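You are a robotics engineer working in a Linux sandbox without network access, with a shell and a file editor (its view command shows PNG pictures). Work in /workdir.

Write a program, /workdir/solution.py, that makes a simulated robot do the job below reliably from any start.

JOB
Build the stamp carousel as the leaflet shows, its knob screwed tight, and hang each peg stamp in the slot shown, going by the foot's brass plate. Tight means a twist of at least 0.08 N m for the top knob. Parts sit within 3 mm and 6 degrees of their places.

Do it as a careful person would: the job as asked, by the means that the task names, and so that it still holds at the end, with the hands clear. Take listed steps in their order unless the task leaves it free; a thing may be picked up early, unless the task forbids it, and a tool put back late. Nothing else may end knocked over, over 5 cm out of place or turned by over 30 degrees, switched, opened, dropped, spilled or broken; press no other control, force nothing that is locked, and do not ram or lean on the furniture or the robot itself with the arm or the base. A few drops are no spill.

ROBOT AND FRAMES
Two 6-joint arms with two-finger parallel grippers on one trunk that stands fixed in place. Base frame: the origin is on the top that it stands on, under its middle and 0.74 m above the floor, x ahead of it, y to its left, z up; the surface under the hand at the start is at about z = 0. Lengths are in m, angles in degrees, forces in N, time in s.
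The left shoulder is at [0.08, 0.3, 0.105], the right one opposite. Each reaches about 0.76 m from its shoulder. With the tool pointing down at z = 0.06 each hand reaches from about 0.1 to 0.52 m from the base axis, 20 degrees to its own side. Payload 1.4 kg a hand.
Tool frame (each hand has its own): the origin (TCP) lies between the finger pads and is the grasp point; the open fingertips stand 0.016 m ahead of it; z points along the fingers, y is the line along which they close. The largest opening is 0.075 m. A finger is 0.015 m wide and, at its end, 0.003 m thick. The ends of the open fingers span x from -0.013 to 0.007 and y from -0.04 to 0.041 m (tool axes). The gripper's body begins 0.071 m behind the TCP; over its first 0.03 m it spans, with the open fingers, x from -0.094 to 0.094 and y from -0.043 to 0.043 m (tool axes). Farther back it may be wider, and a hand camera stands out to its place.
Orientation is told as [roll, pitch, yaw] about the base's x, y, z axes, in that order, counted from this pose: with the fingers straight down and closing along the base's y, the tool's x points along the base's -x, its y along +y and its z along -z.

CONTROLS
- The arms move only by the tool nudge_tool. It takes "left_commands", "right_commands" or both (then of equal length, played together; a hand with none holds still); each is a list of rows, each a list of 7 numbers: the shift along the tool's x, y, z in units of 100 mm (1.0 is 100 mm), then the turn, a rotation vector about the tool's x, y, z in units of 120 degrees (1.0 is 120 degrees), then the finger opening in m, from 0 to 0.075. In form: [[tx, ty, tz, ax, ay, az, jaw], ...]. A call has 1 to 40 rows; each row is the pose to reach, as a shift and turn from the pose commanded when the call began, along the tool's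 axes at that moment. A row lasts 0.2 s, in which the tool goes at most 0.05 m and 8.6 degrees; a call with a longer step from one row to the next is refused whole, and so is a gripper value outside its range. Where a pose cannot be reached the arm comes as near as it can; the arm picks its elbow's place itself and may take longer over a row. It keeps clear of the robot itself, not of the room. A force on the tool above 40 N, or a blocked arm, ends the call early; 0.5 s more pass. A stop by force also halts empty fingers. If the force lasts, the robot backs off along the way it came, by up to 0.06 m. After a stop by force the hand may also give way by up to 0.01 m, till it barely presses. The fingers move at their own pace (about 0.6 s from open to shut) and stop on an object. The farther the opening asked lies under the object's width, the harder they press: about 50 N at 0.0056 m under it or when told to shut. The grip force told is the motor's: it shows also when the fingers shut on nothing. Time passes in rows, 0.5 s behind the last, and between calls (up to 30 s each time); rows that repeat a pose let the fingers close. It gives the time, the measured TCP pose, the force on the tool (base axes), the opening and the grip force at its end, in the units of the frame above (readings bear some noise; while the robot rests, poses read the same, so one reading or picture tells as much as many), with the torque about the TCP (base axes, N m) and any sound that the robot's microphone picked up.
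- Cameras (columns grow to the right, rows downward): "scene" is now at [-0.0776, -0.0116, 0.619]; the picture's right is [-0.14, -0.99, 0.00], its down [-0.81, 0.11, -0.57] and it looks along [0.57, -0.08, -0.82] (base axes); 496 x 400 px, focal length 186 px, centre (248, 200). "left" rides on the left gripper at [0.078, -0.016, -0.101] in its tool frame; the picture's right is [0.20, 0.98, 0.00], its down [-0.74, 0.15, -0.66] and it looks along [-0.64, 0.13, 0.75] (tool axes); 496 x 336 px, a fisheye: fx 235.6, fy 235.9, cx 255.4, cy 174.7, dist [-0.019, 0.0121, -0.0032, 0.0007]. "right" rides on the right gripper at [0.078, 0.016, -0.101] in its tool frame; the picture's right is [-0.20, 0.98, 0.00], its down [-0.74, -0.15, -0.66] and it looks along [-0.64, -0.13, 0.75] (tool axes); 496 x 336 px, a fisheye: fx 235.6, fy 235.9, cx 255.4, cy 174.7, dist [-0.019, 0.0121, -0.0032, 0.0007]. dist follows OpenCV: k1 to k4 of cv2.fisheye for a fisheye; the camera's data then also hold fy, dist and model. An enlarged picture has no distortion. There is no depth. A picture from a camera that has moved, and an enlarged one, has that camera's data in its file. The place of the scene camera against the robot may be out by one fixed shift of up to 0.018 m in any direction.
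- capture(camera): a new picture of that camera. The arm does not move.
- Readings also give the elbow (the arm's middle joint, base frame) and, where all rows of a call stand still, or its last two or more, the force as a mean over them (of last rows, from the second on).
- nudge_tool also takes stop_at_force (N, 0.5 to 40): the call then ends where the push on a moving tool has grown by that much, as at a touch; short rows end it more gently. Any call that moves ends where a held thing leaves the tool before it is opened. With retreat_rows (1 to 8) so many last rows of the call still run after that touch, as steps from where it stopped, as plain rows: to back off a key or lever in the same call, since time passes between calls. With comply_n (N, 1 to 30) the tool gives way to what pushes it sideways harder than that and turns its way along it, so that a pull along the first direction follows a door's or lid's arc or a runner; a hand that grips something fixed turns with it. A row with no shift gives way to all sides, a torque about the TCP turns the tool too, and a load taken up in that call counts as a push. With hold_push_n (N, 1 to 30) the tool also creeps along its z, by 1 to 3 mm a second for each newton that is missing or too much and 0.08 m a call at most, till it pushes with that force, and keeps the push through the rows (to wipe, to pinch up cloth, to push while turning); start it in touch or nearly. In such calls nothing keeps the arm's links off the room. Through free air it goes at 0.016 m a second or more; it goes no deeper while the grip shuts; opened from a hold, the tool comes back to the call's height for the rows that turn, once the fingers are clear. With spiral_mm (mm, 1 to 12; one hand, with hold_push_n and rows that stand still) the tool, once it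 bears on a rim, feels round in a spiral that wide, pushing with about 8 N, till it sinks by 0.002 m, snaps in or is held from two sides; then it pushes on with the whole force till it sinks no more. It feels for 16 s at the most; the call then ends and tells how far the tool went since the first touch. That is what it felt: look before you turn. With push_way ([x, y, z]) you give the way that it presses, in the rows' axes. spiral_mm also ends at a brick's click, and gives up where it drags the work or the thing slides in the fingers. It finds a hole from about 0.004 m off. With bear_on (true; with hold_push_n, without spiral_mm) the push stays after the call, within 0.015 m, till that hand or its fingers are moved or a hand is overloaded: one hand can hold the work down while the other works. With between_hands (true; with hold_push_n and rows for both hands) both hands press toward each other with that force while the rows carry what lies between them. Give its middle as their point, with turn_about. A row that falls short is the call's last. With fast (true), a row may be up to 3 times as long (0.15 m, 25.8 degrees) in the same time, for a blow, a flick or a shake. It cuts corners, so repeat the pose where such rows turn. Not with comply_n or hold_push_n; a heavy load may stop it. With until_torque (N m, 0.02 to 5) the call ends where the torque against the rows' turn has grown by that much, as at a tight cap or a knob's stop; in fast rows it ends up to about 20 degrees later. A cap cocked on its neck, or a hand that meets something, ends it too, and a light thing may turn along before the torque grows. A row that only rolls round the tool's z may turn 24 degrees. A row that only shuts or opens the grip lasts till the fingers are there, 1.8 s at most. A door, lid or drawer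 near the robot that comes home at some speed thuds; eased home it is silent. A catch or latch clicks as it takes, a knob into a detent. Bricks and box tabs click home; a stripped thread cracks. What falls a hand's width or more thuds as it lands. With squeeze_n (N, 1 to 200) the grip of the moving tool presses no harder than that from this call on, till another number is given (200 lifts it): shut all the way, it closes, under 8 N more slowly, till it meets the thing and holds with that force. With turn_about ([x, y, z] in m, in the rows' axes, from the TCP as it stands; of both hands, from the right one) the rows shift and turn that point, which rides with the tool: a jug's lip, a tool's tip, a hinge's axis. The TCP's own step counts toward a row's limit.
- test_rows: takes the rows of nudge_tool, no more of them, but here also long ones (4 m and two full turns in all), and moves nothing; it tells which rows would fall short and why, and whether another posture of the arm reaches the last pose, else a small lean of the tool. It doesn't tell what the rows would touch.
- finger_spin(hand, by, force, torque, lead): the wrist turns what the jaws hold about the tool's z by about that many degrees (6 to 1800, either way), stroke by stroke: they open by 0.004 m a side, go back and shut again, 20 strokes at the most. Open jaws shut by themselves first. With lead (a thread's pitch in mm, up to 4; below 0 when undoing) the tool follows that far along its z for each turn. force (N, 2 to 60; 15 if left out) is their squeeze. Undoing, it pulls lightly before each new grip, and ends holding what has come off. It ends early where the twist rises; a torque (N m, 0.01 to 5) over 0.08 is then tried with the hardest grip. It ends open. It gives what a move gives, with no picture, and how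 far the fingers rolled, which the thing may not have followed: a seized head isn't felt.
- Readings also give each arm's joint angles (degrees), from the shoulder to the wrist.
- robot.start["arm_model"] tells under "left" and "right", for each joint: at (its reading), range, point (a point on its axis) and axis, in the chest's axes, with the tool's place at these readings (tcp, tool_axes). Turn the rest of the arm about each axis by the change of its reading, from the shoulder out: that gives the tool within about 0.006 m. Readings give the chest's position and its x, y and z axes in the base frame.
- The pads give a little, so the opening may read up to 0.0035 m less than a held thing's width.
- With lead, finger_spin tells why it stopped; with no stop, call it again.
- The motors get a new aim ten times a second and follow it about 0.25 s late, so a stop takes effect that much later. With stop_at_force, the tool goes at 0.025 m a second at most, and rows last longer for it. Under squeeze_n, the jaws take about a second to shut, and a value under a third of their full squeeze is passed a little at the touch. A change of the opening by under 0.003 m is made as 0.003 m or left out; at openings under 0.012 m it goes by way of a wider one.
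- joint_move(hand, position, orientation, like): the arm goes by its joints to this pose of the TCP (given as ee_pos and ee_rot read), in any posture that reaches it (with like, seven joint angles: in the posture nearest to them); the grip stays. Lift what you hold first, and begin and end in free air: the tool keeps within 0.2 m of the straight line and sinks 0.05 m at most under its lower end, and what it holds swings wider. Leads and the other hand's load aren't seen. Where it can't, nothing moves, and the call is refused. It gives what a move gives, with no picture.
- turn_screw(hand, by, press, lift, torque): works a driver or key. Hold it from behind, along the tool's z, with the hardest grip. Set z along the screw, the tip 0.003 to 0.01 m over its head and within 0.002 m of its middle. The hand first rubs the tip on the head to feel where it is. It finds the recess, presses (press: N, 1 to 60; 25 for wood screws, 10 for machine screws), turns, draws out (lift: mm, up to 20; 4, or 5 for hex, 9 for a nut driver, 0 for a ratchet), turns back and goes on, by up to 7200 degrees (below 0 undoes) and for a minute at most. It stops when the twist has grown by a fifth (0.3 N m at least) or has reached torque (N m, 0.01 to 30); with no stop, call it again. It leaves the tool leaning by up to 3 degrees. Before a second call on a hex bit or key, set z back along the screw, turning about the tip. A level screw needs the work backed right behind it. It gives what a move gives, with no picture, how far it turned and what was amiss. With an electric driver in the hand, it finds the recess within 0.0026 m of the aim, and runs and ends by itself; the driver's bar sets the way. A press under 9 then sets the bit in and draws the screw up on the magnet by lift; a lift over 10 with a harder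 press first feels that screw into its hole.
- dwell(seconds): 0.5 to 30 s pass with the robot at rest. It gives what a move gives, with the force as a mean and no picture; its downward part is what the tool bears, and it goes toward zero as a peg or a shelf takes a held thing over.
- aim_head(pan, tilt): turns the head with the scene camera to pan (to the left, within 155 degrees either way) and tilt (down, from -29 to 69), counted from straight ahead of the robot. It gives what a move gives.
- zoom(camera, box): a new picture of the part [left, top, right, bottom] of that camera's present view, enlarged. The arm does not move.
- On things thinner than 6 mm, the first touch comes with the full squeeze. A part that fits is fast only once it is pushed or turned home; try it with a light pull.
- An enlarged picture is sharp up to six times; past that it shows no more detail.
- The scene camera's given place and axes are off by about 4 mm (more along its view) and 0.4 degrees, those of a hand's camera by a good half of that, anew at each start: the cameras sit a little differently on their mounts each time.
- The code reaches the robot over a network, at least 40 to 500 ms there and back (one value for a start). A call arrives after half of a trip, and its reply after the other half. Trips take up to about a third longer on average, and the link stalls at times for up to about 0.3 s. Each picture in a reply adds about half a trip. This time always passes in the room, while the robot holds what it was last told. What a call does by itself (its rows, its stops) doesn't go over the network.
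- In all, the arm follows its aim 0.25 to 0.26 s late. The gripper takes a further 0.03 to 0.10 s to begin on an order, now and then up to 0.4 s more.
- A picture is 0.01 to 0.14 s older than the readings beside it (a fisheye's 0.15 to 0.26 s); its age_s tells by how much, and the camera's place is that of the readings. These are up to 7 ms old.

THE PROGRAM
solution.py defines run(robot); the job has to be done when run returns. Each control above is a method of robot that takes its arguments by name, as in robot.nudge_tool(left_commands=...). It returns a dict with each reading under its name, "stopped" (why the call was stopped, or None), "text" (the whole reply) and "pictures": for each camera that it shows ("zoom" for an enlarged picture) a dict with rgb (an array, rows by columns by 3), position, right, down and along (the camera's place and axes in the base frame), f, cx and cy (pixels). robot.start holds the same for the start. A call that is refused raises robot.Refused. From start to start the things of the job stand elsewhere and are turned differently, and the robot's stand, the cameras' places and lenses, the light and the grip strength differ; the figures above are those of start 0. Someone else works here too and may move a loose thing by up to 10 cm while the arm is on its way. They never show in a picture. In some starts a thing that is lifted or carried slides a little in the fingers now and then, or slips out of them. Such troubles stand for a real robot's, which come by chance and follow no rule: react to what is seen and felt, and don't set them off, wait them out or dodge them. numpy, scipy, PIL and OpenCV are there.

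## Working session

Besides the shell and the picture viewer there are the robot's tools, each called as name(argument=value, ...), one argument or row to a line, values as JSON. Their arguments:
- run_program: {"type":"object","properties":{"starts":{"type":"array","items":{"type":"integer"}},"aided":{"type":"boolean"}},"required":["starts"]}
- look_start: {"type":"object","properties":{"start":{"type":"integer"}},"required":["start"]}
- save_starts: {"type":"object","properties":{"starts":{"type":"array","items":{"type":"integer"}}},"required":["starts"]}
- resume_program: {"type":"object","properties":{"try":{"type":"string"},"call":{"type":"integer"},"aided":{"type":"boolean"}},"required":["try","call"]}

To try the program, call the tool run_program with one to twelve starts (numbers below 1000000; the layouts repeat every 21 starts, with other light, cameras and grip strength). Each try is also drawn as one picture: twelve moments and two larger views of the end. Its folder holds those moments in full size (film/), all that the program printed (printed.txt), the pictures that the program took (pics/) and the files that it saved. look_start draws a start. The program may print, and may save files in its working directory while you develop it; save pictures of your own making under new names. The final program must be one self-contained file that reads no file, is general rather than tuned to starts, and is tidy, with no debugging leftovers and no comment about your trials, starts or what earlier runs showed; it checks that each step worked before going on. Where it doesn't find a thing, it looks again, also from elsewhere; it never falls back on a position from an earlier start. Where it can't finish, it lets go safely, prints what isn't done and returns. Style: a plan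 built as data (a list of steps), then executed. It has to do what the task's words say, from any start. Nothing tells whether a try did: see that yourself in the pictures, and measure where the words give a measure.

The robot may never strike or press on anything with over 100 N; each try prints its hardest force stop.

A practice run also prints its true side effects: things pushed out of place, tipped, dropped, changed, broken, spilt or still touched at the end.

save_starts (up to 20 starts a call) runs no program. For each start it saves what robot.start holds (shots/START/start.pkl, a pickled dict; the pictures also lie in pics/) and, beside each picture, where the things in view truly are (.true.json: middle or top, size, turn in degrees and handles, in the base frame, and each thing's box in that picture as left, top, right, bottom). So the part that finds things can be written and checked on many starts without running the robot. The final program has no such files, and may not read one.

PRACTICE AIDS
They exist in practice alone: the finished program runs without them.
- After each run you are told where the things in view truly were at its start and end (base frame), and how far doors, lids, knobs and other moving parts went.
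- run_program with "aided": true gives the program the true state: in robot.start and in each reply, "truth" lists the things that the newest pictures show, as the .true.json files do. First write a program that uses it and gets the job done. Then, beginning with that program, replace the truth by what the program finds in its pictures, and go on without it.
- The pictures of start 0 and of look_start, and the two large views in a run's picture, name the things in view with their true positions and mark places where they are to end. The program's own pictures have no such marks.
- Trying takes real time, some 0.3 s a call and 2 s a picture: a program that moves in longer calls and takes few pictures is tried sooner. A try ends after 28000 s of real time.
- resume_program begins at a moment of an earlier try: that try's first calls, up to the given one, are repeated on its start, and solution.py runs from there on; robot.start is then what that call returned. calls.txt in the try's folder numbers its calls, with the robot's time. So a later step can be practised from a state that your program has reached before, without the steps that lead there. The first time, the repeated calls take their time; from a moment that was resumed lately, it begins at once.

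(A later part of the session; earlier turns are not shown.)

```bash
cd /workdir && cat t39.py | head -40 && cat t55.py && cat lib.py && cat dev.py
```

```text
exec(open('lib.py').read())
ims=[]
for a in sys.argv[1:]:
    run,n=a.split(':'); w,s,names=snapshot(run,int(n)); v=w.measure(s,names)
    print(a,{k:(v.get(k),round(t.share,2),round(t.count),round(t.against)) for k,t in w.tallies.items()})
    im=verdicts(w,s,list(w.tallies),1,0.6); ims.append(cv2.copyMakeBorder(im,0,496-im.shape[0],0,496-im.shape[1],0) if im.shape[1]<=496 else cv2.resize(im,(496,496)))
while len(ims)%3 and len(ims)>3: ims.append(0*ims[0])
cv2.imwrite('o.png',np.vstack([np.hstack(ims[i:i+3]) for i in range(0,len(ims),3)]))
from lib import *
ims=[]
for a in sys.argv[1:]:
    run,n=a.split(':'); R=Replay(run); first=int(open(R.dir+'/first.txt').read()) if os.path.exists(R.dir+'/first.txt') else 0
    im=list(R.reply(int(n)-first)['pictures'].values())[0]['rgb'][:,:,::-1]; im=(255*(im/255.)**0.8).astype('u1')
    ims.append(cv2.copyMakeBorder(im,0,496-im.shape[0],0,496-im.shape[1],0))
while len(ims)%3 and len(ims)>3: ims.append(0*ims[0])
cv2.imwrite('o.png',np.vstack([np.hstack(ims[i:i+3]) for i in range(0,len(ims),3)]))
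import os; os.environ['OMP_NUM_THREADS']='1'; os.environ['OPENBLAS_NUM_THREADS']='1'
import pickle,json,glob,sys,time
for f in sorted(glob.glob('/workdir/'+os.environ.get('SRC','src')+'/*.py')): exec(compile(open(f).read(),f,'exec'))
from mont import mont
exec(compile(open('/workdir/dev.py').read(),'dev.py','exec'))
np.set_printoptions(precision=2,suppress=True,linewidth=200)
U=np.repeat([1e3,57.3],3)
def truth(start):
    out={}
    for t in json.load(open(f'/workdir/shots/{start}/pics/000_scene.true.json'))['things']:
        n=t['name']; w=n.split()
        k='foot' if 'foot' in n else w[1] if 'collar' in n or 'sleeve' in n or 'stamp' in n else n[0]+'wheel'
        if k in('collar','sleeve'): k+='2' if k+'1' in out else '1'
        out[k]=Pose([t['centre'][0],t['centre'][1],0],rot_z((t['yaw']-90)*DEG))
    return out
class Replay:
    class Refused(Exception): pass
    def __init__(s,run):
        s.dir=f'/workdir/runs/{run}'; s.log=pickle.load(open(s.dir+'/log.pkl','rb')); s.n=0
        files=iter(sorted((f for f in glob.glob(s.dir+'/pics/*.png') if not os.path.basename(f).startswith('000_')),key=lambda f:int(os.path.basename(f).split('_')[0])))
        files=list(files); extra=len(files)-sum(len(e[2]['pictures']) for e in s.log); files=iter(files[extra:] if 0<extra<=3 and os.path.exists(s.dir+'/first.txt') else files)
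        s.files={(n+1,c):next(files,None) for n,e in enumerate(s.log) for c in e[2]['pictures']}
        f=s.dir+'/start.pkl'
        s.start=pickle.load(open(f if os.path.exists(f) else f'/workdir/shots/{run.split("start")[1]}/start.pkl','rb'))
    def reply(s,n):
        name,kw,r,_=s.log[n-1]; r=dict(r)
        r['pictures']={c:dict(p,rgb=cv2.imread(s.files[n,c])[:,:,::-1]) for c,p in r['pictures'].items()}
        return r
    def __getattr__(s,name):
        def g(**kw):
            s.n+=1; assert s.log[s.n-1][0]==name,(s.n,name,s.log[s.n-1][0]); return s.reply(s.n)
        return g
def overlay(w,s,scale=1,gamma=0.7,label=False):
    view=s.view; im=(255*(view.rgb[:,:,::-1]/255.)**gamma).astype('u1'); im=cv2.resize(im,None,fx=scale,fy=scale,interpolation=cv2.INTER_CUBIC)
    x=w.belief.x; seen=set()
    for o in outlines(view,w.camera(s.camera,view,x)[0],{k:b[:2] for k,b in w.bodies(s.camera,x).items()}):
        if o.piece.material=='robot' or o.piece.kind=='rim': continue
        for p in o.uv[o.free]: cv2.circle(im,tuple(np.round(((p+.5)*scale-.5)*8).astype(int)),6,(0,255,0),-1,cv2.LINE_AA,3)
        if label and o.name not in seen: cv2.putText(im,o.name,tuple((o.uv.max(0)*scale).astype(int)),0,0.5,(0,255,255),1); seen.add(o.name)
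    return im

def snapshot(run,n,_c={}):
    """World and sighting as they were just before the measure at call n."""
    if run not in _c: _c[run]=Replay(run)
    R=_c[run]; st=pickle.load(open(f'{R.dir}/m/{n:04d}.pkl','rb')); w=World(R); set_state(w,st)
    first=int(open(R.dir+'/first.txt').read()) if os.path.exists(R.dir+'/first.txt') else 0
    pic=list(R.reply(n-first)['pictures'].values())[0]
    return w,w.sighting(st['camera'],View(pic)),st['names']
def snaps(run): return sorted(int(os.path.basename(f)[:-4]) for f in glob.glob(f'/workdir/runs/{run}/m/*.pkl'))
def verdicts(w,s,names,scale=1,gamma=0.6):
    view=s.view; im=(255*(view.rgb[:,:,::-1]/255.)**gamma).astype('u1'); im=cv2.resize(im,None,fx=scale,fy=scale,interpolation=cv2.INTER_CUBIC)
    x=w.belief.x; cam,cs=w.camera(s.camera,view,x); B=w.bodies(s.camera,x); seen=outlines(view,cam,{k:b[:2] for k,b in B.items()})
    for name in names:
        ps=[o for o in seen if o.name==name and o.free.any()]
        if not ps: continue
        t=Trace(view,name,ps,cam,cs,*B[name][1:]); t.search(s.image,4); t.evidence(0*x,0)
        for p,f,a in zip(t.uv,t.support>0.15,t.alien): cv2.circle(im,tuple(np.round(((p+.5)*scale-.5)*8).astype(int)),9,(0,255,0) if f else (0,0,255) if a else (0,255,255),-1,cv2.LINE_AA,3)
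    return im

# ======== dev helpers
import pickle, time, os, traceback
class Logged:
    def __init__(s, robot):
        s.robot=robot; s.start=robot.start; s.Refused=robot.Refused; s.log=[]; s.n=0
    def __getattr__(s, name):
        f=getattr(s.robot,name)
        def g(**kw):
            t=time.time(); s.n+=1
            r=f(**kw)
            k={a:b for a,b in r.items() if a not in('pictures',)}
            k['pictures']={c:{a:b for a,b in p.items() if a!='rgb'} for c,p in r.get('pictures',{}).items()}
            s.log.append((name,kw,k,time.time()-t))
            return r
        return g
    def save(s): pickle.dump(s.log,open('log.pkl','wb'))
OFFLINE=os.path.basename(os.getcwd())=='workdir'; SNAP=True
_LOG=open('/dev/null' if OFFLINE else 'dev.txt','w')
def note(*a): print(*a,file=_LOG,flush=True)
np.set_printoptions(precision=1,suppress=True,linewidth=200)
_U=np.repeat([1e3,57.3],3)
def _overlay(w,s):
    view=s.view; im=(255*(view.rgb[:,:,::-1]/255.)**0.7).astype('u1'); x=w.belief.x
    for o in outlines(view,w.camera(s.camera,view,x)[0],{k:b[:2] for k,b in w.bodies(s.camera,x).items()}):
        if o.piece.material=='robot' or o.piece.kind=='rim': continue
        for p in o.uv[o.free]: cv2.circle(im,tuple(np.round(p*8).astype(int)),5,(0,255,0),-1,cv2.LINE_AA,3)
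    return im
_measure=World.measure; _fit=World.fit
def _ff(w,*a,**k):
    r=_fit(w,*a,**k)
    if getattr(w,'_grab',False): w.tallies=r[2]; w._grab=False
    return r
World.fit=_ff
def _m(w,s,*a,**k):
    w._grab=True
    if k.get('aligned') or OFFLINE: return _measure(w,s,*a,**k)
    os.makedirs('m',exist_ok=True); n=w.robot.n
    if SNAP: st=state_of(w); st['P']=st['P']; st['camera']=s.camera; st['names']=a[0] if a else None; pickle.dump(st,open(f'm/{n:04d}.pkl','wb'))
    before=w.frames(w.belief.x); v=_measure(w,s,*a,**k); after=w.frames(w.belief.x)
    cv2.imwrite(f'm/{n:04d}.jpg',_overlay(w,s))
    t=f'{n} see {s.camera} {"zoom" if s.view.dist is None else "full"} n={sum(x.found for x in w.tallies.values()):.0f} low='+','.join(f'{k}:{x.share:.2f}/{x.count:.0f}'+'!'*(v.get(k)==False) for k,x in w.tallies.items() if x.share<0.65 and x.count>6)
    for a in w.arms.values():
        if a.name==s.camera: t+=f' dtool={before[a][0].twist_to(after[a][0])*_U}'
    for p in w.parts.values():
        if p.known and isinstance(p.parent,Arm) and w.foot.known:
            L=w.local(p); F=w.pose(w.foot).inverse()@w.pose(p); sp=w.tallies.get(p.name,Tally()); sp=sp.share,sp.count
            t+=f' held {p.name} {sp[0]:.2f}/{sp[1]:.0f} off={w.belief.x[w.belief.at[p.name]]*_U} onfoot={F.p*1e3} lean={F.axis[:2]*57.3}'+(f' yaw={azimuth(F.R[:,0])/DEG:.1f}' if p.keyed else '')
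    note(t); return v
World.measure=_m
_play=Mover.play
def _r(m,arm,aims,**k):
    def log(stopped):
        r=[e for e in m.world.robot.log[-2:] if e[0]=='nudge_tool'][-1][2]
        note(f"{m.world.robot.n} move {arm.name} {len(aims)} t={r['clock']} at={arm.pose.p*1e3} miss={arm.reading.twist_to(aims[-1])*_U} w={arm.opening*1e3:.1f} F={r[arm.name+'_wrist_force']} T={r[arm.name+'_torque']}",r['stopped'] or '',r.get('sound') or r.get('sounds') or [l for l in r['text'].split('\n') if 'sound' in l or 'hear' in l] or '')
    try: r=_play(m,arm,aims,**k)
    except Trouble: log(None); raise
    log(r); return r
Mover.play=_r
_print=print
def print(*a,**k):
    if 'file' not in k and not OFFLINE: note('PRINT',*a)
    _print(*a,**k)
_take=Worker.take
def _t(k,part,pick):
    note('=====',part.name,pick.grip.arm.name,'tilt %.0f spin %.0f cost %.1f/%.1f'%(pick.grip.tilt/DEG*np.sign(pick.grip.on_part.axis[0]),pick.spin/DEG,pick.cost,pick.crowding),'at',k.world.pose(part).p*1e3,'out',pick.way_out*1e3); return _take(k,part,pick)
Worker.take=_t
_find=Finder.find; _best=Finder.best
def _b(f,part,rests):
    r=_best(f,part,rests); f.scores[part.name]=max(f.scores.get(part.name,0),r[0]); return r
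_tried=Finder.tried
def _b(f,part,pose,**k):
    r=_tried(f,part,pose,**k); f.__dict__.setdefault('scores',{}); f.scores[part.name]=max(f.scores.get(part.name,0),r[0]); return r
def _f(f,parts,least):
    parts=list(parts); f.scores={}; r=_find(f,parts,least); w=f.world
    note('find',f.sighting.camera,'zoom'*(f.sighting.view.dist is None),' '.join(f"{p.name}:{f.scores.get(p.name,0):.2f}"+(f'@{w.pose(p).p*1e3}{w.pose(p).axis}' if p.known and p.last_place is not None else '') for p in parts)); return r
Finder.find=_f; Finder.tried=_b
_do=Builder.persist
def _d(k,name,action,*args):
    t=time.time(); c=time.process_time(); n=k.world.robot.n; _do(k,name,action,*args); w=k.world
    job=args[0] if args and isinstance(args[0],Job) else None
    use='calls %d real %.0f cpu %.0f'%(w.robot.n-n,time.time()-t,time.process_time()-c)
    if job and job.done:
        L=w.local(job.part); home=job.seat(w,job.part).home; v=Pose(job.part.pivot*UP); d=(home@v).inverse()@L@v
        W=w.parts['swheel' if w.parts['swheel'].mounted else 'lwheel']
        note('DONE',job.name,'off',d.p*1e3,rotvec(d.R)/DEG,'wheel',rotvec(w.local(W).R)/DEG if W.mounted else '',use)
    else: note('FAILED' if job else 'END',name,use)
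    checkpoint(k,name)
Builder.persist=_d
_glide=Mover.glide
PLAN=make_plan()
def _pp(p): return p.p,p.R
def state_of(w,worker=None):
    return dict(x=w.belief.x.copy(),P=w.belief.P.astype('f8' if worker else 'f4'),white=w.white,fence=w.fence,clutter=w.clutter,n=w.robot.n,
        views={k:dict(v.__dict__,rgb=None,stated=(v.stated.p,v.stated.R)) for k,v in w.full_view.items()},
        parts={k:(p.parent.name if p.parent else None,(p.rest.p,p.rest.R) if p.rest is not None else None) for k,p in w.parts.items()},
        extra={k:{a:b for a,b in p.__dict__.items() if isinstance(b,(bool,int,float,str)) or a=='last_place'} for k,p in w.parts.items()},
        readings={k:(a.reading.p,a.reading.R,a.joints,a.opening) for k,a in w.arms.items()},
        commands={k:(_pp(a.command),a.droop.copy(),[_pp(p) for p in a.way_back]) for k,a in w.arms.items()},
        jobs={j.name:j.part.name for s in PLAN for j in s if j.part},done={j.name:j.done for s in PLAN for j in s},
        arms={k:(a.lag,a.base_angle,a.mount.p,a.mount.R,a.jaw) for k,a in w.arms.items()})
def set_state(w,st,wk=None):
    w.belief.x,w.belief.P,w.white,w.fence=st['x'].copy(),st['P'].astype(float),st['white'],st['fence']
    w.clutter=st.get('clutter',[])
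    for k,d in st['views'].items(): v=View.__new__(View); v.__dict__=dict(d,stated=Pose(*d['stated'])); w.full_view[k]=v
    for k,(par,rest) in st['parts'].items():
        p=w.parts[k]; p.parent=w.arms.get(par) or w.parts.get(par); p.rest=rest and Pose(*rest); p.__dict__.update(st.get('extra',{}).get(k,{}))
    for k,(lag,b,p,R,j) in st['arms'].items():
        a=w.arms[k]; a.lag,a.base_angle,a.mount,a.jaw=lag,b,Pose(p,R),j
        if 'readings' in st: r=st['readings'][k]; a.reading,a.joints,a.opening=Pose(r[0],r[1]),r[2],r[3]
        a.mishaps=[]; a.held_width=a.opening
        if 'commands' in st: c=st['commands'][k]; a.command,a.droop,a.way_back=Pose(*c[0]),c[1].copy(),[Pose(*p) for p in c[2]]
    for s in PLAN:
        for j in s: j.part=w.parts.get(st.get('jobs',{}).get(j.name)); j.done=st.get('done',{}).get(j.name,bool(j.part and j.part.mounted)); j.looks=0
def checkpoint(worker,label):
    w=worker.world; w.call('dwell',seconds=0.5)
    pickle.dump(state_of(w,worker),open(f'ck{w.robot.n}.pkl','wb')); note('CHECKPOINT',w.robot.n,label); w.robot.save()
def restore(robot,run,n):
    f=f'/workdir/runs/{run}/ck{n}.pkl'; st=pickle.load(open(f if os.path.exists(f) else f'/workdir/runs/{run}/m/{n:04d}.pkl','rb')); first=robot.start
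    robot.start=pickle.load(open(f'/workdir/runs/{run}/start.pkl','rb')); pickle.dump(robot.start,open('start.pkl','wb'))
    open('first.txt','w').write(str(n)); w=World(robot); robot.n=n; wk=Builder(w); set_state(w,st,wk)
    return wk
def begin(robot):
    pickle.dump(dict(robot.start),open('start.pkl','wb')); return Builder(World(robot))
START=int(os.getcwd().split('start')[-1]) if 'start' in os.path.basename(os.getcwd()) else -1
def tb(): return 'CRASH '+'\n'.join(l[:150] for l in traceback.format_exc().split('\n') if not set(l.strip())<=set('~^'))
def run(robot):
    robot=Logged(robot)
    try: begin(robot).build(PLAN)
    except Exception: note(tb()); _print('CRASH')
    finally: robot.save()
def go_on(k):
    jobs=[j for s in PLAN for j in s]
    for step in PLAN+[jobs]:
        if not all(j.done for j in step) or step is jobs:
            if not k.complete(step): break
    k.persist('clearing the hands',k.wind_up); print([j.name for j in jobs if not j.done])
```

```bash
cd /workdir && cat src/d_match.py src/e_belief.py
```

```text
# ---------------------------------------------------------------- colours and edges

# Colours as shares of the table's colour in the same camera.
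COLOUR = dict(foot=(0.33, 0.54, 0.49), brass=(0.82, 0.64, 0.27), wood=(0.80, 0.58, 0.38), steel=(0.7, 0.7, 0.7),
              hole=(0.1, 0.1, 0.1), black=(0.22, 0.22, 0.23), finger=(0.27, 0.27, 0.27), hub=(0.22, 0.21, 0.21),
              red=(0.87, 0.26, 0.24), orange=(0.99, 0.50, 0.21), yellow=(1.0, 0.80, 0.22), green=(0.27, 0.62, 0.32),
              teal=(0.21, 0.61, 0.60), blue=(0.25, 0.38, 0.75), purple=(0.49, 0.31, 0.68), pink=(0.98, 0.58, 0.69),
              white=(1.13, 1.10, 1.05), lit=(1.13, 1.10, 1.05), grey=(0.6, 0.6, 0.61), brown=(0.44, 0.29, 0.20),
              rubber=(0.56, 0.28, 0.24))
BRIGHTNESS = dict(hole=(0.0, 1.0), black=(0.0, 0.36), hub=(0.0, 0.4), finger=(0.0, 0.42), steel=(0.25, 1.6), white=(0.33, 2.0),
                  lit=(0.85, 2.0), grey=(0.36, 0.75), wood=(0.27, 1.1), brown=(0.15, 0.42), rubber=(0.12, 0.6))
GLOSSY = LARGE + ('brown', 'foot', 'brass')


def likeness(rgb, material):
    """0 to 1: how well these colours (shares of the table's) suit the material, in light or shade."""
    light = rgb.mean(-1)
    r, g, b = COLOUR[material]
    mean = (r + g + b) / 3
    low, high = BRIGHTNESS.get(material, (0.5 * mean, 1.7 * mean))
    cost = (np.maximum(low - light, 0) ** 2 + np.maximum(light - high, 0) ** 2) / 0.07 ** 2
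    if material == 'hole':
        return np.exp(-0.5 * cost)
    scale = 1 / (light + 0.15)
    u, v = (rgb[..., 0] - rgb[..., 1]) * scale, (rgb[..., 2] - rgb[..., 1]) * scale
    tint = vec(r - g, b - g) / mean
    strength = norm(tint)
    if strength < 0.1:
        return np.exp(-0.5 * (cost + (u * u + v * v) / (0.16 if material == 'hub' else 0.07) ** 2))
    along = (u * tint[0] + v * tint[1]) / strength
    across = (u * tint[1] - v * tint[0]) / strength
    due = strength * light * scale
    off = np.maximum(np.maximum((0.35 if material == 'foot' else 0.8) * due - along, along - 1.3 * due), 0)
    return np.exp(-0.5 * (cost + (off ** 2 + across ** 2) / (0.04 + 0.04 * strength) ** 2))


def contrast(a, b):
    """Difference of two colours, in which tint counts more than shading."""
    d = a - b
    grey = d.mean(-1)
    return np.sqrt(grey ** 2 + 2.5 * np.sum((d - grey[..., None]) ** 2, -1))


def edge_merit(inside, outside, material, core=None, least=0.03):
    """0 to 1: how well two colours suit an edge of this material. Gloss hides the colour at a rim, but not at its `core`."""
    step = contrast(inside, outside) / (0.25 + 0.5 * (inside.mean(-1) + outside.mean(-1)))
    suits = likeness(inside, material) if core is None else np.maximum(likeness(inside, material), 0.7 * likeness(core, material))
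    merit = step ** 2 / (step ** 2 + 0.08 ** 2) * (least + (1 - least) * suits)
    if material == 'hole':
        return merit * (inside.mean(-1) < outside.mean(-1))
    if material == 'white':
        return merit * np.where(inside.mean(-1) > outside.mean(-1), 1.0, 0.4)
    return merit if material in ('steel', 'grey') else merit * (1 - 0.75 * likeness(outside, material))


def edge_candidates(image, uv, normal, material, reach, depth, keep=3):
    """Offsets along each normal at which an edge of the material may lie, and their merits."""
    steps = np.arange(-reach - 3, reach + 4)
    line = uv[:, None] + steps[:, None] * normal[:, None]
    side = 1.2 * normal[:, None, ::-1] * [1, -1]
    profile = (sample(image, line) + sample(image, line + side) + sample(image, line - side)) / 3
    slope = contrast(profile[:, 2:], profile[:, :-2])[:, 1:-1]
    left, middle, right = slope[:, :-2], slope[:, 1:-1], slope[:, 2:]
    core = sample(image, line[:, 3:-3] - (depth[:, None] * normal)[:, None]) if material in GLOSSY else None
    merit = edge_merit((profile[:, :-6] + profile[:, 1:-5]) / 2, (profile[:, 6:] + profile[:, 5:-1]) / 2, material, core,
                       0.25 if reach <= 6 else 0.03)
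    strongest = cv2.dilate(slope.astype(np.float32), np.ones((1, 9), np.uint8))[:, 1:-1]
    merit *= ((middle >= left) & (middle > right)) * (middle / np.maximum(strongest, 1e-6))
    offset = steps[3:-3] + 0.5 * (right - left) / np.maximum(2 * middle - left - right, 1e-6)
    best = np.argsort(-merit, 1)[:, :keep]
    merit = np.take_along_axis(merit, best, 1)
    return np.where(merit > 0, np.take_along_axis(offset, best, 1), 0.0), merit


# ---------------------------------------------------------------- estimation

def covariance(sigma):
    """A list of standard deviations as a covariance matrix; a matrix stays as it is."""
    sigma = np.asarray(sigma, float)
    return sigma if sigma.ndim == 2 else np.diag(sigma ** 2)


class Belief:
    """Named blocks of unknowns with one joint Gaussian."""

    def __init__(self):
        self.x, self.P, self.at = np.zeros(0), np.zeros((0, 0)), {}

    def reset(self, name, sigma, value=0.0):
        """Starts a block anew, independent of all else."""
        if name not in self.at:
            self.at[name] = slice(len(self.x), len(self.x) + len(sigma))
            self.x, self.P = np.pad(self.x, (0, len(sigma))), np.pad(self.P, (0, len(sigma)))
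        at = self.at[name]
        self.x[at], self.P[at], self.P[:, at] = value, 0.0, 0.0
        self.P[at, at] = covariance(sigma)

    def loosened(self, sigmas):
        """The covariance with more doubt in these blocks, given as {name: sigma}."""
        P = self.P.copy()
        for name, sigma in sigmas.items():
            P[self.at[name], self.at[name]] += covariance(sigma)
        return P

    def loosen(self, name, sigma):
        self.P = self.loosened({name: sigma})

    def fade(self, name, share, sigma):
        """Keeps only this share of what is known of a block whose lasting spread is `sigma`."""
        at = self.at[name]
        self.x[at] *= share
        self.P[at] *= share
        self.P[:, at] *= share
        self.loosen(name, np.asarray(sigma) * np.sqrt(1 - share ** 2))


def conditioned(x, P, H, g):
    """Mean and covariance after evidence with information H and pull g, both taken at x."""
    used = np.flatnonzero(np.abs(H).sum(0) > 0)
    if not len(used):
        return x, P
    H = H[np.ix_(used, used)]
    gain = np.linalg.solve((np.eye(len(used)) + H @ P[np.ix_(used, used)]).T, P[:, used].T).T
    P = P - gain @ H @ P[used]
    return x + gain @ g[used], (P + P.T) / 2


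class Tally:
    """How many samples of a body's outline a picture confirms, contradicts and leaves in doubt.

    `share` is that of the samples with an edge, `likeness` that of those whose edge also has the right colour.
    """

    def __init__(self, found=0.0, against=0.0, vague=0.0, coloured=0.0):
        self.found, self.against, self.count = found, against, found + against + vague
        self.share, self.likeness = found / max(self.count, 1e-9), coloured / max(self.count, 1e-9)


class Trace:
    """The outline samples of one body in one picture, and how they move with the unknowns."""

    def __init__(self, view, name, pieces, camera, camera_slopes, pose, pose_slopes):
        self.name, self.pieces = name, pieces
        self.uv, self.normal, X, self.glossy = (np.concatenate([getattr(o, key)[o.free] for o in pieces])
                                                for key in ('uv', 'normal', 'X', 'glossy'))
        self.material = np.concatenate([[o.piece.material] * o.free.sum() for o in pieces])
        self.weight = np.concatenate([np.full(o.free.sum(), min(1.0, o.spacing / 6)) for o in pieces])
        scale = view.f[0] / np.linalg.norm(X, axis=1)
        roughness = np.concatenate([np.full(o.free.sum(), o.piece.roughness) for o in pieces])
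        self.blur, self.depth = np.maximum(1.0, roughness * scale), np.maximum(2.5, 2.2 * MM * scale)
        swell = np.maximum(0.25, SWELL_DOUBT * scale)
        self.swellings = np.array([swell * (self.material == material) for material in np.unique(self.material)]
                                  + [8 * swell * self.glossy]).T
        lens = np.stack([(view.project(X + 1e-6 * e) - self.uv) / 1e-6 for e in np.eye(3)], -1) @ camera.R.T
        arm = camera(X) - pose.p
        self.flow = np.concatenate([lens, np.cross(arm[:, None], lens)], -1)
        self.J = np.einsum('ni,nij->nj', self.normal, self.flow)
        carried = camera_slopes.copy()
        carried[:3] -= skew(pose.p - camera.p) @ camera_slopes[3:]
        self.A = pose_slopes - carried

    def spread(self, P):
        """Root mean square doubt of the samples' places, in pixels."""
        flow = self.flow.reshape(-1, 6)
        return float(np.sqrt(max(np.mean(np.sum(flow @ (self.A @ P @ self.A.T) * flow, 1)), 0)))

    def search(self, image, reach):
        count = len(self.uv)
        self.offset, self.merit, self.alien = np.zeros((count, 3)), np.zeros((count, 3)), np.zeros(count, bool)
        inside = sample(image, self.uv - self.depth[:, None] * self.normal)
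        for material in np.unique(self.material):
            mine = self.material == material
            self.offset[mine], self.merit[mine] = edge_candidates(image, self.uv[mine], self.normal[mine], material, reach,
                                                                  self.depth[mine])
            self.alien[mine] = likeness(inside[mine], material) < (0 if material == 'steel' else 0.03)
        self.alien &= ~self.glossy

    def tally(self):
        found = self.support > 0.15
        vague = np.where((self.material == 'steel') | self.glossy, 0.15, 0.5)
        coloured = found & (self.merit.max(1) > 0.3)
        return Tally(*(self.weight @ kind for kind in (found, ~found & self.alien, vague * (~found & ~self.alien), coloured)))

    def evidence(self, step, blur):
        """Information and pull on the unknowns from the edges near the outline moved by `step`."""
        miss, blur = self.offset - (self.J @ (self.A @ step))[:, None], np.maximum(self.blur, blur)
        fit = self.merit * np.exp(-0.5 * (miss / blur[:, None]) ** 2)
        self.support = fit.max(1)
        share = fit / (fit.sum(1, keepdims=True) + 0.08)
        weight = share.sum(1)
        target = (share * self.offset).sum(1) / np.maximum(weight, 1e-9)
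        weight = weight * self.weight / (0.55 * blur) ** 2
        J = np.c_[self.J, self.swellings]
        H, g = J.T @ (weight[:, None] * J), J.T @ (weight * target)
        kept = np.linalg.inv(np.eye(len(H)) + H * np.r_[MODEL_DOUBT ** 2, np.ones(len(H) - 6)])
        H, g = (kept @ H)[:6, :6], (kept @ g)[:6]
        return self.A.T @ ((H + H.T) / 2) @ self.A, self.A.T @ g


# What a single picture cannot settle about one body: its shift and turn, and a swelling of its outline.
MODEL_DOUBT, SWELL_DOUBT = np.repeat([0.12 * MM, 0.2 * DEG], 3), 0.1 * MM


def coarse_search(image, traces, P):
    """Tries the widest ways in which the outlines may be off. Gives the best step and the doubt that is left."""
    most = 900 / max(len(traces), 6)
    picks = [np.unique(np.linspace(0, len(t.uv) - 1, int(np.clip(t.weight.sum(), 6, most))).astype(int)) for t in traces]
    flow = np.concatenate([t.flow[k] @ t.A for t, k in zip(traces, picks)])
    uv, normal, material = (np.concatenate([getattr(t, key)[k] for t, k in zip(traces, picks)])
                            for key in ('uv', 'normal', 'material'))
    used = np.flatnonzero(np.abs(flow).sum((0, 1)) > 0)
    flow, step = flow[:, :, used], np.zeros(len(P))
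    for _ in range(5):
        values, vectors = np.linalg.eigh(P[np.ix_(used, used)])
        root = vectors * np.sqrt(np.maximum(values, 0))
        _, size, ways = np.linalg.svd(flow.reshape(-1, len(used)) @ root / np.sqrt(len(uv)), full_matrices=False)
        if size[0] < 2.5:
            break
        pitch = max(2.0, (np.prod(np.maximum(6 * size[:3], 3)) / 2500) ** (1 / 3), 6 * size[0] / 36)
        axes = [np.arange(-int(3 * s / pitch), int(3 * s / pitch) + 1) * pitch / max(s, 1e-9) for s in size[:3]]
        grid = np.stack(np.meshgrid(*axes), -1).reshape(-1, len(axes))
        grid = grid[np.sum(grid ** 2, 1) < 3.2 ** 2]
        modes = root @ ways[:len(axes)].T
        places = uv + flow @ step[used] + np.einsum('nik,hk->hni', flow @ modes, grid)
        score = -0.25 * np.sum(grid ** 2, 1)
        for kind in np.unique(material):
            mine = material == kind
            across = max(2.0, 0.7 * pitch) * normal[mine]
            merit = edge_merit(sample(image, places[:, mine] - across), sample(image, places[:, mine] + across), kind)
            score += merit.sum(1) * (0.4 if kind in ('steel', 'grey', 'hole') else 1.0)
        reading = np.zeros((len(axes), len(P)))
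        reading[:, used] = np.linalg.pinv(root).T.dot(ways[:len(axes)].T).T
        step = step + P @ reading.T @ grid[score.argmax()]
        P = conditioned(step, P, reading.T @ (((size[:3] / (0.6 * pitch)) ** 2)[:, None] * reading), np.zeros(len(P)))[1]
    return step, P


def fit_picture(x0, P0, view, image, camera_of, bodies_of, measured, aligned=False):
    """Fits the outlines of the `measured` bodies to a picture; `aligned` ones need no wide search.

    camera_of(x) gives the camera's pose and slopes; bodies_of(x) gives {name: (shape, pose, slopes)}.
    Returns the new mean and covariance, and a tally for each body in sight.
    """
    def traces_at(x):
        camera, camera_slopes = camera_of(x)
        bodies = bodies_of(x)
        seen = outlines(view, camera, {name: body[:2] for name, body in bodies.items()})
        traces = []
        for name in measured:
            pieces = [o for o in seen if o.name == name and o.free.any()]
            if sum(o.free.sum() for o in pieces) >= 8:
                traces.append(Trace(view, name, pieces, camera, camera_slopes, *bodies[name][1:]))
        return traces

    x, P, doubt = x0, P0, P0
    traces = traces_at(x)
    if not aligned and any(t.spread(P) > 2.5 for t in traces):
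        step, doubt = coarse_search(image, traces, P)
        x = x + step
        traces = traces_at(x)
    for widest, blurs in ((14, (1.0, 0.7, 0.5, 0.35, 0.25)), (5, (0.5, 0.35, 0.25)), (3, (0.3, 0.0, 0.0)))[aligned:]:
        if not traces:
            return x0, P0, {}
        reach = [int(min(3 * t.spread(doubt) + 2, widest - 1) + min(np.median(t.blur) ** 1.5, 2 * np.median(t.blur)))
                 for t in traces]
        for trace, r in zip(traces, reach):
            trace.search(image, r)
        found = x
        for share in blurs:
            parts = [t.evidence(found - x, 0.6 * r * share) for t, r in zip(traces, reach)]
            H, g = sum(p[0] for p in parts), sum(p[1] for p in parts)
            found, P = conditioned(x0, P0, H, g + H @ (x - x0))
        x, last = found, traces
        if widest > 3:
            traces = traces_at(x)
    return x, P, {t.name: t.tally() for t in last}
```

```bash
cd /workdir && grep -n "yellow" runs/040_start77/dev.txt | cut -c1-200 | head -60; python3 t55.py 040_start77:281 040_start77:282 040_start77:345
```

```text
3:find scene zoom foot:0.90 lwheel:1.00 swheel:1.00 red:0.99 orange:1.00 yellow:1.00 green:1.00 teal:0.98 blue:1.00 purple:1.00 pink:1.00 brown:1.00 black:0.99 grey:1.00 white:0.91 collar1:1.00 collar
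279:===== yellow left tilt 22 spin 20 cost 9.4/3.2 at [175.1 277.8   0. ] out [0. 0. 0.]
288:PRINT the large yellow stamp: yellow has slipped out of the fingers
293:find scene zoom yellow:0.66
296:find left  yellow:0.78@[470.3 260.3  15.5][ 1.   0.2 -0.1]
300:find left zoom yellow:0.51
301:PRINT the large yellow stamp: yellow is not under the hand
304:find scene zoom yellow:0.68
307:find left  yellow:0.62
308:find left zoom yellow:0.58
311:find left  yellow:0.33
314:find left  yellow:0.11
317:find left  yellow:0.00
320:find left  yellow:0.00
324:find right  yellow:0.00
327:find right  yellow:0.45
330:find right  yellow:0.00
333:find right  yellow:0.05
336:find right  yellow:0.00
340:find left  yellow:0.00
343:find left  yellow:0.00
346:find left  yellow:0.00
349:find left  yellow:0.49
350:find left zoom yellow:0.22
354:find right  yellow:0.00
357:find right  yellow:0.00
360:find right  yellow:0.00
363:find right  yellow:0.61
364:find right zoom yellow:0.38
367:find right  yellow:0.59
368:find right zoom yellow:0.28
370:PRINT the large yellow stamp: a part is not found
372:find scene zoom yellow:0.70@[472.1 259.9  15.5][ 1.   0.3 -0.1]
373:===== yellow left tilt 139 spin 0 cost 11.5/7.0 at [472.1 259.9  15.5] out [-4.6 27.6  0. ]
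377:345 see left zoom n=56 low=yellow:0.44/129 dtool=[0. 0. 0. 0. 0. 0.]
378:PRINT the large yellow stamp: yellow is not under the hand
382:find scene zoom yellow:0.69
385:find left  yellow:0.62
386:find left zoom yellow:0.56
389:find left  yellow:0.50
390:find left zoom yellow:0.50
393:find left  yellow:0.08
396:find left  yellow:0.00
399:find left  yellow:0.00
403:find right  yellow:0.00
406:find right  yellow:0.42
409:find right  yellow:0.00
412:find right  yellow:0.24
415:find right  yellow:0.00
419:find left  yellow:0.00
422:find left  yellow:0.00
425:find left  yellow:0.00
428:find left  yellow:0.46
429:find left zoom yellow:0.21
433:find right  yellow:0.00
436:find right  yellow:0.03
439:find right  yellow:0.00
442:find right  yellow:0.70@[470.3 254.3  15.5][ 1.   0.2 -0.1]
445:398 see left full n=25 low=yellow:0.54/35 dtool=[ 0.1 -0.6  0.  -0.1  0.   0. ]
446:find left zoom yellow:0.48
```

View /workdir/o.png

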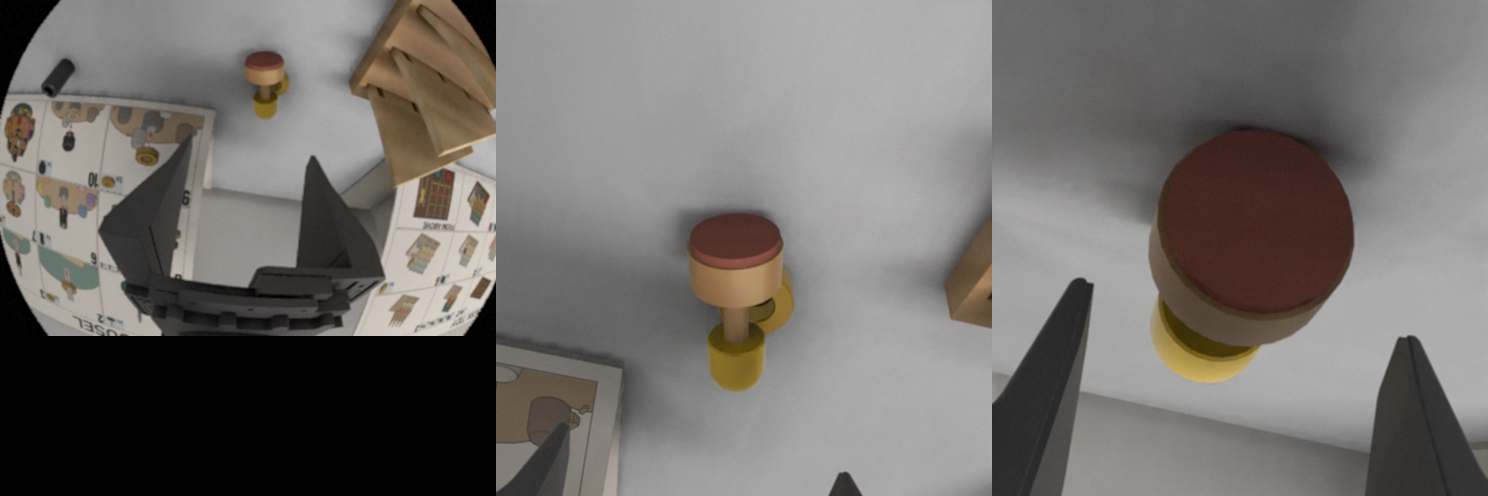

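```bash
cd /workdir && ls runs/039_start77/pics | sed -n '1050,1085p' | tr '\n' ' '; echo; cat runs/039_start77/printed.txt; cat runs/039_start77/pics/535_zoom.json; python3 mont.py o.png 3 1 runs/039_start77/pics/53[0-5]_*.png; cat src/b_shapes.py
```

```text
972_zoom.png 974_right.json 974_right.png 976_right.json 976_right.png 979_right.json 979_right.png 980_zoom.json 980_zoom.png 982_zoom.json 982_zoom.png 983_zoom.json 983_zoom.png 984_zoom.json 984_zoom.png 985_zoom.json 985_zoom.png 986_zoom.json 986_zoom.png 987_zoom.json 987_zoom.png 989_left.json 989_left.png 992_left.json 992_left.png 994_left.json 994_left.png 996_left.json 996_left.png 998_left.json 998_left.png 
the large yellow stamp: yellow has slipped out of the fingers
the large yellow stamp: yellow has slipped out of the fingers
the knob: knob not found in its place
the knob: there is no way to set knob aside
the knob: knob is not seen on its seat
the knob: knob is not seen on its seat
the knob: knob is not seen on its seat
the knob: knob is not seen on its seat
the knob: knob is not seen on its seat
the knob: knob is not seen on its seat
the knob: knob is not under the hand
the knob: a part is not found
the knob: a part is not found
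the knob: a part is not found
Not done: the knob
{"position": [0.3873, -0.1512, 0.1549], "right": [-0.9133, 0.4029, 0.0605], "down": [0.2316, 0.3915, 0.8906], "along": [0.3352, 0.8273, -0.4508], "f": 842.6, "cx": 206.9, "cy": 396.8, "age_s": 0.235}# ---------------------------------------------------------------- shapes of the parts (given in mm)

class Piece:
    """One simple solid of a part: convex ('hull'), a flat cut-out ('plate') or a flat patch ('mark').

    A piece `facing` down shows only from below. Above its `crown` it is a glossy dome, whose outline is hard to see.
    Its true outline strays from the given one by its `roughness`.
    """

    def __init__(self, kind, material, points, thickness=0.0, facing=1, crown=np.inf, roughness=0.16):
        self.kind, self.material, self.facing, self.crown, self.roughness = kind, material, facing, crown * MM, roughness * MM
        self.points = np.array(points, float) * MM
        self.thickness = thickness * MM
        low, high = self.points.min(0), self.points.max(0)
        self.centre = (low + high) / 2
        self.radius = norm(high - low) / 2
        self.half_height = (high[2] - low[2]) / 2


def circle(radius, z, count=48):
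    a = np.arange(count) * 2 * np.pi / count
    return np.c_[radius * np.cos(a), radius * np.sin(a), np.full(count, z)]


def square(side, z):
    return np.array([[x * side / 2, y * side / 2, z] for x, y in ((1, 1), (-1, 1), (-1, -1), (1, -1))])


def turned(material, profile, count=48, **traits):
    return Piece('hull', material, np.vstack([circle(r, z, count) for r, z in profile]), **traits)


def slotted_disc(radius, slots, first, width, inner, mouth, z):
    points = []
    half, edge = width / 2, width / 2 + mouth
    rim = np.sqrt(radius ** 2 - edge ** 2)
    slot = np.array([[rim, -edge, z], [rim - mouth, -half, z], [inner, -half, z],
                     [inner, half, z], [rim - mouth, half, z], [rim, edge, z]])
    side = np.arcsin(edge / radius)
    for k in range(slots):
        a = first + k * 2 * np.pi / slots
        points += list(slot @ rot_z(a).T)
        for b in np.linspace(a + side, a + 2 * np.pi / slots - side, 72 // slots)[1:-1]:
            points.append(radius * level(b) + z * UP)
    return points


def foot_shape(d):
    return [turned('foot', [(d['R'], d['z0']), (d['R'], d['h'] - d['c']), (d['R'] - d['c2'], d['h'])], 96),
            Piece('mark', 'brass', [[d[x], side * d['w'], d['h']] for x, side in (('x1', 1), ('x0', 1), ('x0', -1), ('x1', -1))]),
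            Piece('hull', 'steel', np.vstack([square(d['s'], d['h']), square(d['s'], d['z1']), square(d['s2'], d['z2'])])),
            turned('steel', [(d['r'], d['z2']), (d['r'], d['z3'] - 1), (d['r'] - 1, d['z3'])], 24)]


def ring_shape(material, d):
    return [turned(material, [(d['r'] - d['c'], 0), (d['r'], d['c']), (d['r'], d['h'] - d['c']), (d['r'] - d['c'], d['h'])]),
            Piece('mark', 'hole', circle(d['b'], d['h'])), Piece('mark', 'hole', circle(d['b'], 0), facing=-1)]


def wheel_shape(slots, first, d):
    return [Piece('plate', 'wood', slotted_disc(d['R'], slots, first, d['w'], d['i'], d['m'], d['t']), d['t']),
            turned('hub', [(d['r'], d['t']), (d['r'], d['h'] - 0.5), (d['r'] - 0.5, d['h'])]),
            Piece('mark', 'hole', square(d['s'], d['h'])), Piece('mark', 'hole', square(d['s'], 0), facing=-1)]


def stamp_shape(colour, d):
    return [turned('wood', [(d['R'], d['z0']), (d['R'], d['z1']), (d['R'] * 0.6, d['z2'])]),
            turned('wood', [(d['n'], d['z2']), (d['n'], d['z3'])], 24),
            turned(colour, [(d['r'] - 0.7, d['z3']), (d['r'], d['z3'] + 0.9), (d['r'], d['z4']),
                            (0.83 * d['r'], d['z5'] - 1.8), (0.45 * d['r'], d['z5'])], crown=d['z4'] + 2),
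            turned('rubber', [(d['R'] - 0.9, 0), (d['R'] - 0.9, d['z0'])], facing=-1)]


def knob_shape(d):
    return [turned('black', [(d['b'], 0), (d['b'], d['z0'])]),
            turned('black', [(d['b'], d['z0']), (d['r'], d['z1']), (d['r'], d['z2']), (d['t'], d['h'])], roughness=0.45),
            Piece('mark', 'hole', circle(d['hole'], 0, 24), facing=-1)]


# The parts' radii, widths and heights, as the shapes above use them.
DIM = dict(
    foot=dict(R=56, h=12, z0=1.5, c=2.0, c2=3.0, x0=29.8, x1=46.2, w=19.3, s=8, z1=131.7, s2=5, z2=135.2, r=2.86, z3=146),
    collar=dict(r=13, h=8, c=0.6, b=6.7), sleeve=dict(r=10.3, h=36, c=0.5, b=6.65),
    lwheel=dict(R=83, w=9.6, i=61.4, m=3.4, t=4, r=11.8, h=18, s=8.6),
    swheel=dict(R=54.5, w=9.6, i=32.9, m=3.4, t=4, r=11.8, h=18, s=8.6),
    lstamp=dict(R=13.88, z0=2.1, z1=13.6, z2=15.5, n=4, z3=33.2, r=9.93, z4=46.5, z5=52.2),
    sstamp=dict(R=10, z0=1.8, z1=9.3, z2=11.2, n=4, z3=27.55, r=8.47, z4=40.6, z5=46.4),
    knob=dict(b=8.7, z0=6.1, r=12.9, z1=8, z2=20.8, t=10, h=24, hole=3.8))
LARGE = ('red', 'orange', 'yellow', 'green', 'teal', 'blue', 'purple', 'pink')
SMALL = ('white', 'black', 'grey', 'brown')
PART_NAMES = ('foot', 'lwheel', 'swheel', *LARGE, 'brown', 'black', 'grey', 'white',
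              'collar1', 'collar2', 'sleeve1', 'sleeve2', 'knob')
# Number of slots, angle of the first from the square's side, and the radius at which a stamp hangs.
SLOTS = dict(lwheel=(8, np.pi / 8, 66 * MM), swheel=(4, 0.0, 37.6 * MM))


def kind_of(name):
    return 'lstamp' if name in LARGE else 'sstamp' if name in SMALL else name.rstrip('12')


def shape_of(name):
    kind = kind_of(name)
    if kind in SLOTS:
        return wheel_shape(*SLOTS[kind][:2], DIM[kind])
    if kind in ('collar', 'sleeve'):
        return ring_shape('brass' if kind == 'collar' else 'black', DIM[kind])
    if kind in ('lstamp', 'sstamp'):
        return stamp_shape(name, DIM[kind])
    return foot_shape(DIM[kind]) if kind == 'foot' else knob_shape(DIM[kind])


def box(x, y, z):
    return Piece('hull', 'robot', [[a, b, c] for a in x for b in y for c in z])


# A finger in the tool's frame: (z, x of its back edge, thickness), and its silhouette in the hand's own camera.
FINGER_SECTIONS = ((16, -7, 2.8), (-12, -31, 7.6), (-36, -55, 17.5), (-54, -94, 27), (-70, -94, 28))
FINGER_RIM = ((5.9, 22.9, -49.6), (5.9, 14.6, -29.6), (5.9, 7.3, -11.6), (5.9, 5.9, -3.6), (5.9, 4.1, 6.4), (5.9, 2.7, 14.4),
              (3.6, 1.5, 18.2), (-2.4, 0, 15.7), (-9.8, 0.7, 13.4), (-16, 0.7, 6.4), (-24.7, 0.7, -5.6), (-33.9, 0.7, -19.6))


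def finger_shape(side):
    rings = [[[x, side * y, z] for x in (back, 7) for y in (0, thick)] for z, back, thick in FINGER_SECTIONS]
    return [Piece('hull', 'robot', a + b) for a, b in zip(rings, rings[1:])]


def rim_shape(side):
    return [Piece('rim', 'finger', np.array(FINGER_RIM) * [1, side, 1])]


def palm_shape(side):
    """The gripper's body, its motor and its camera."""
    return [box((-94, 7), (-43, 43), (-92, -62)), box((-96, -14), (-30, 30), (-200, -92)),
            box((-14, 74), (min(0, -16 * side) - 5, max(0, -16 * side) + 5), (-128, -112)),
            box((72, 104), (-18 * side - 15, -18 * side + 15), (-128, -96))]
```

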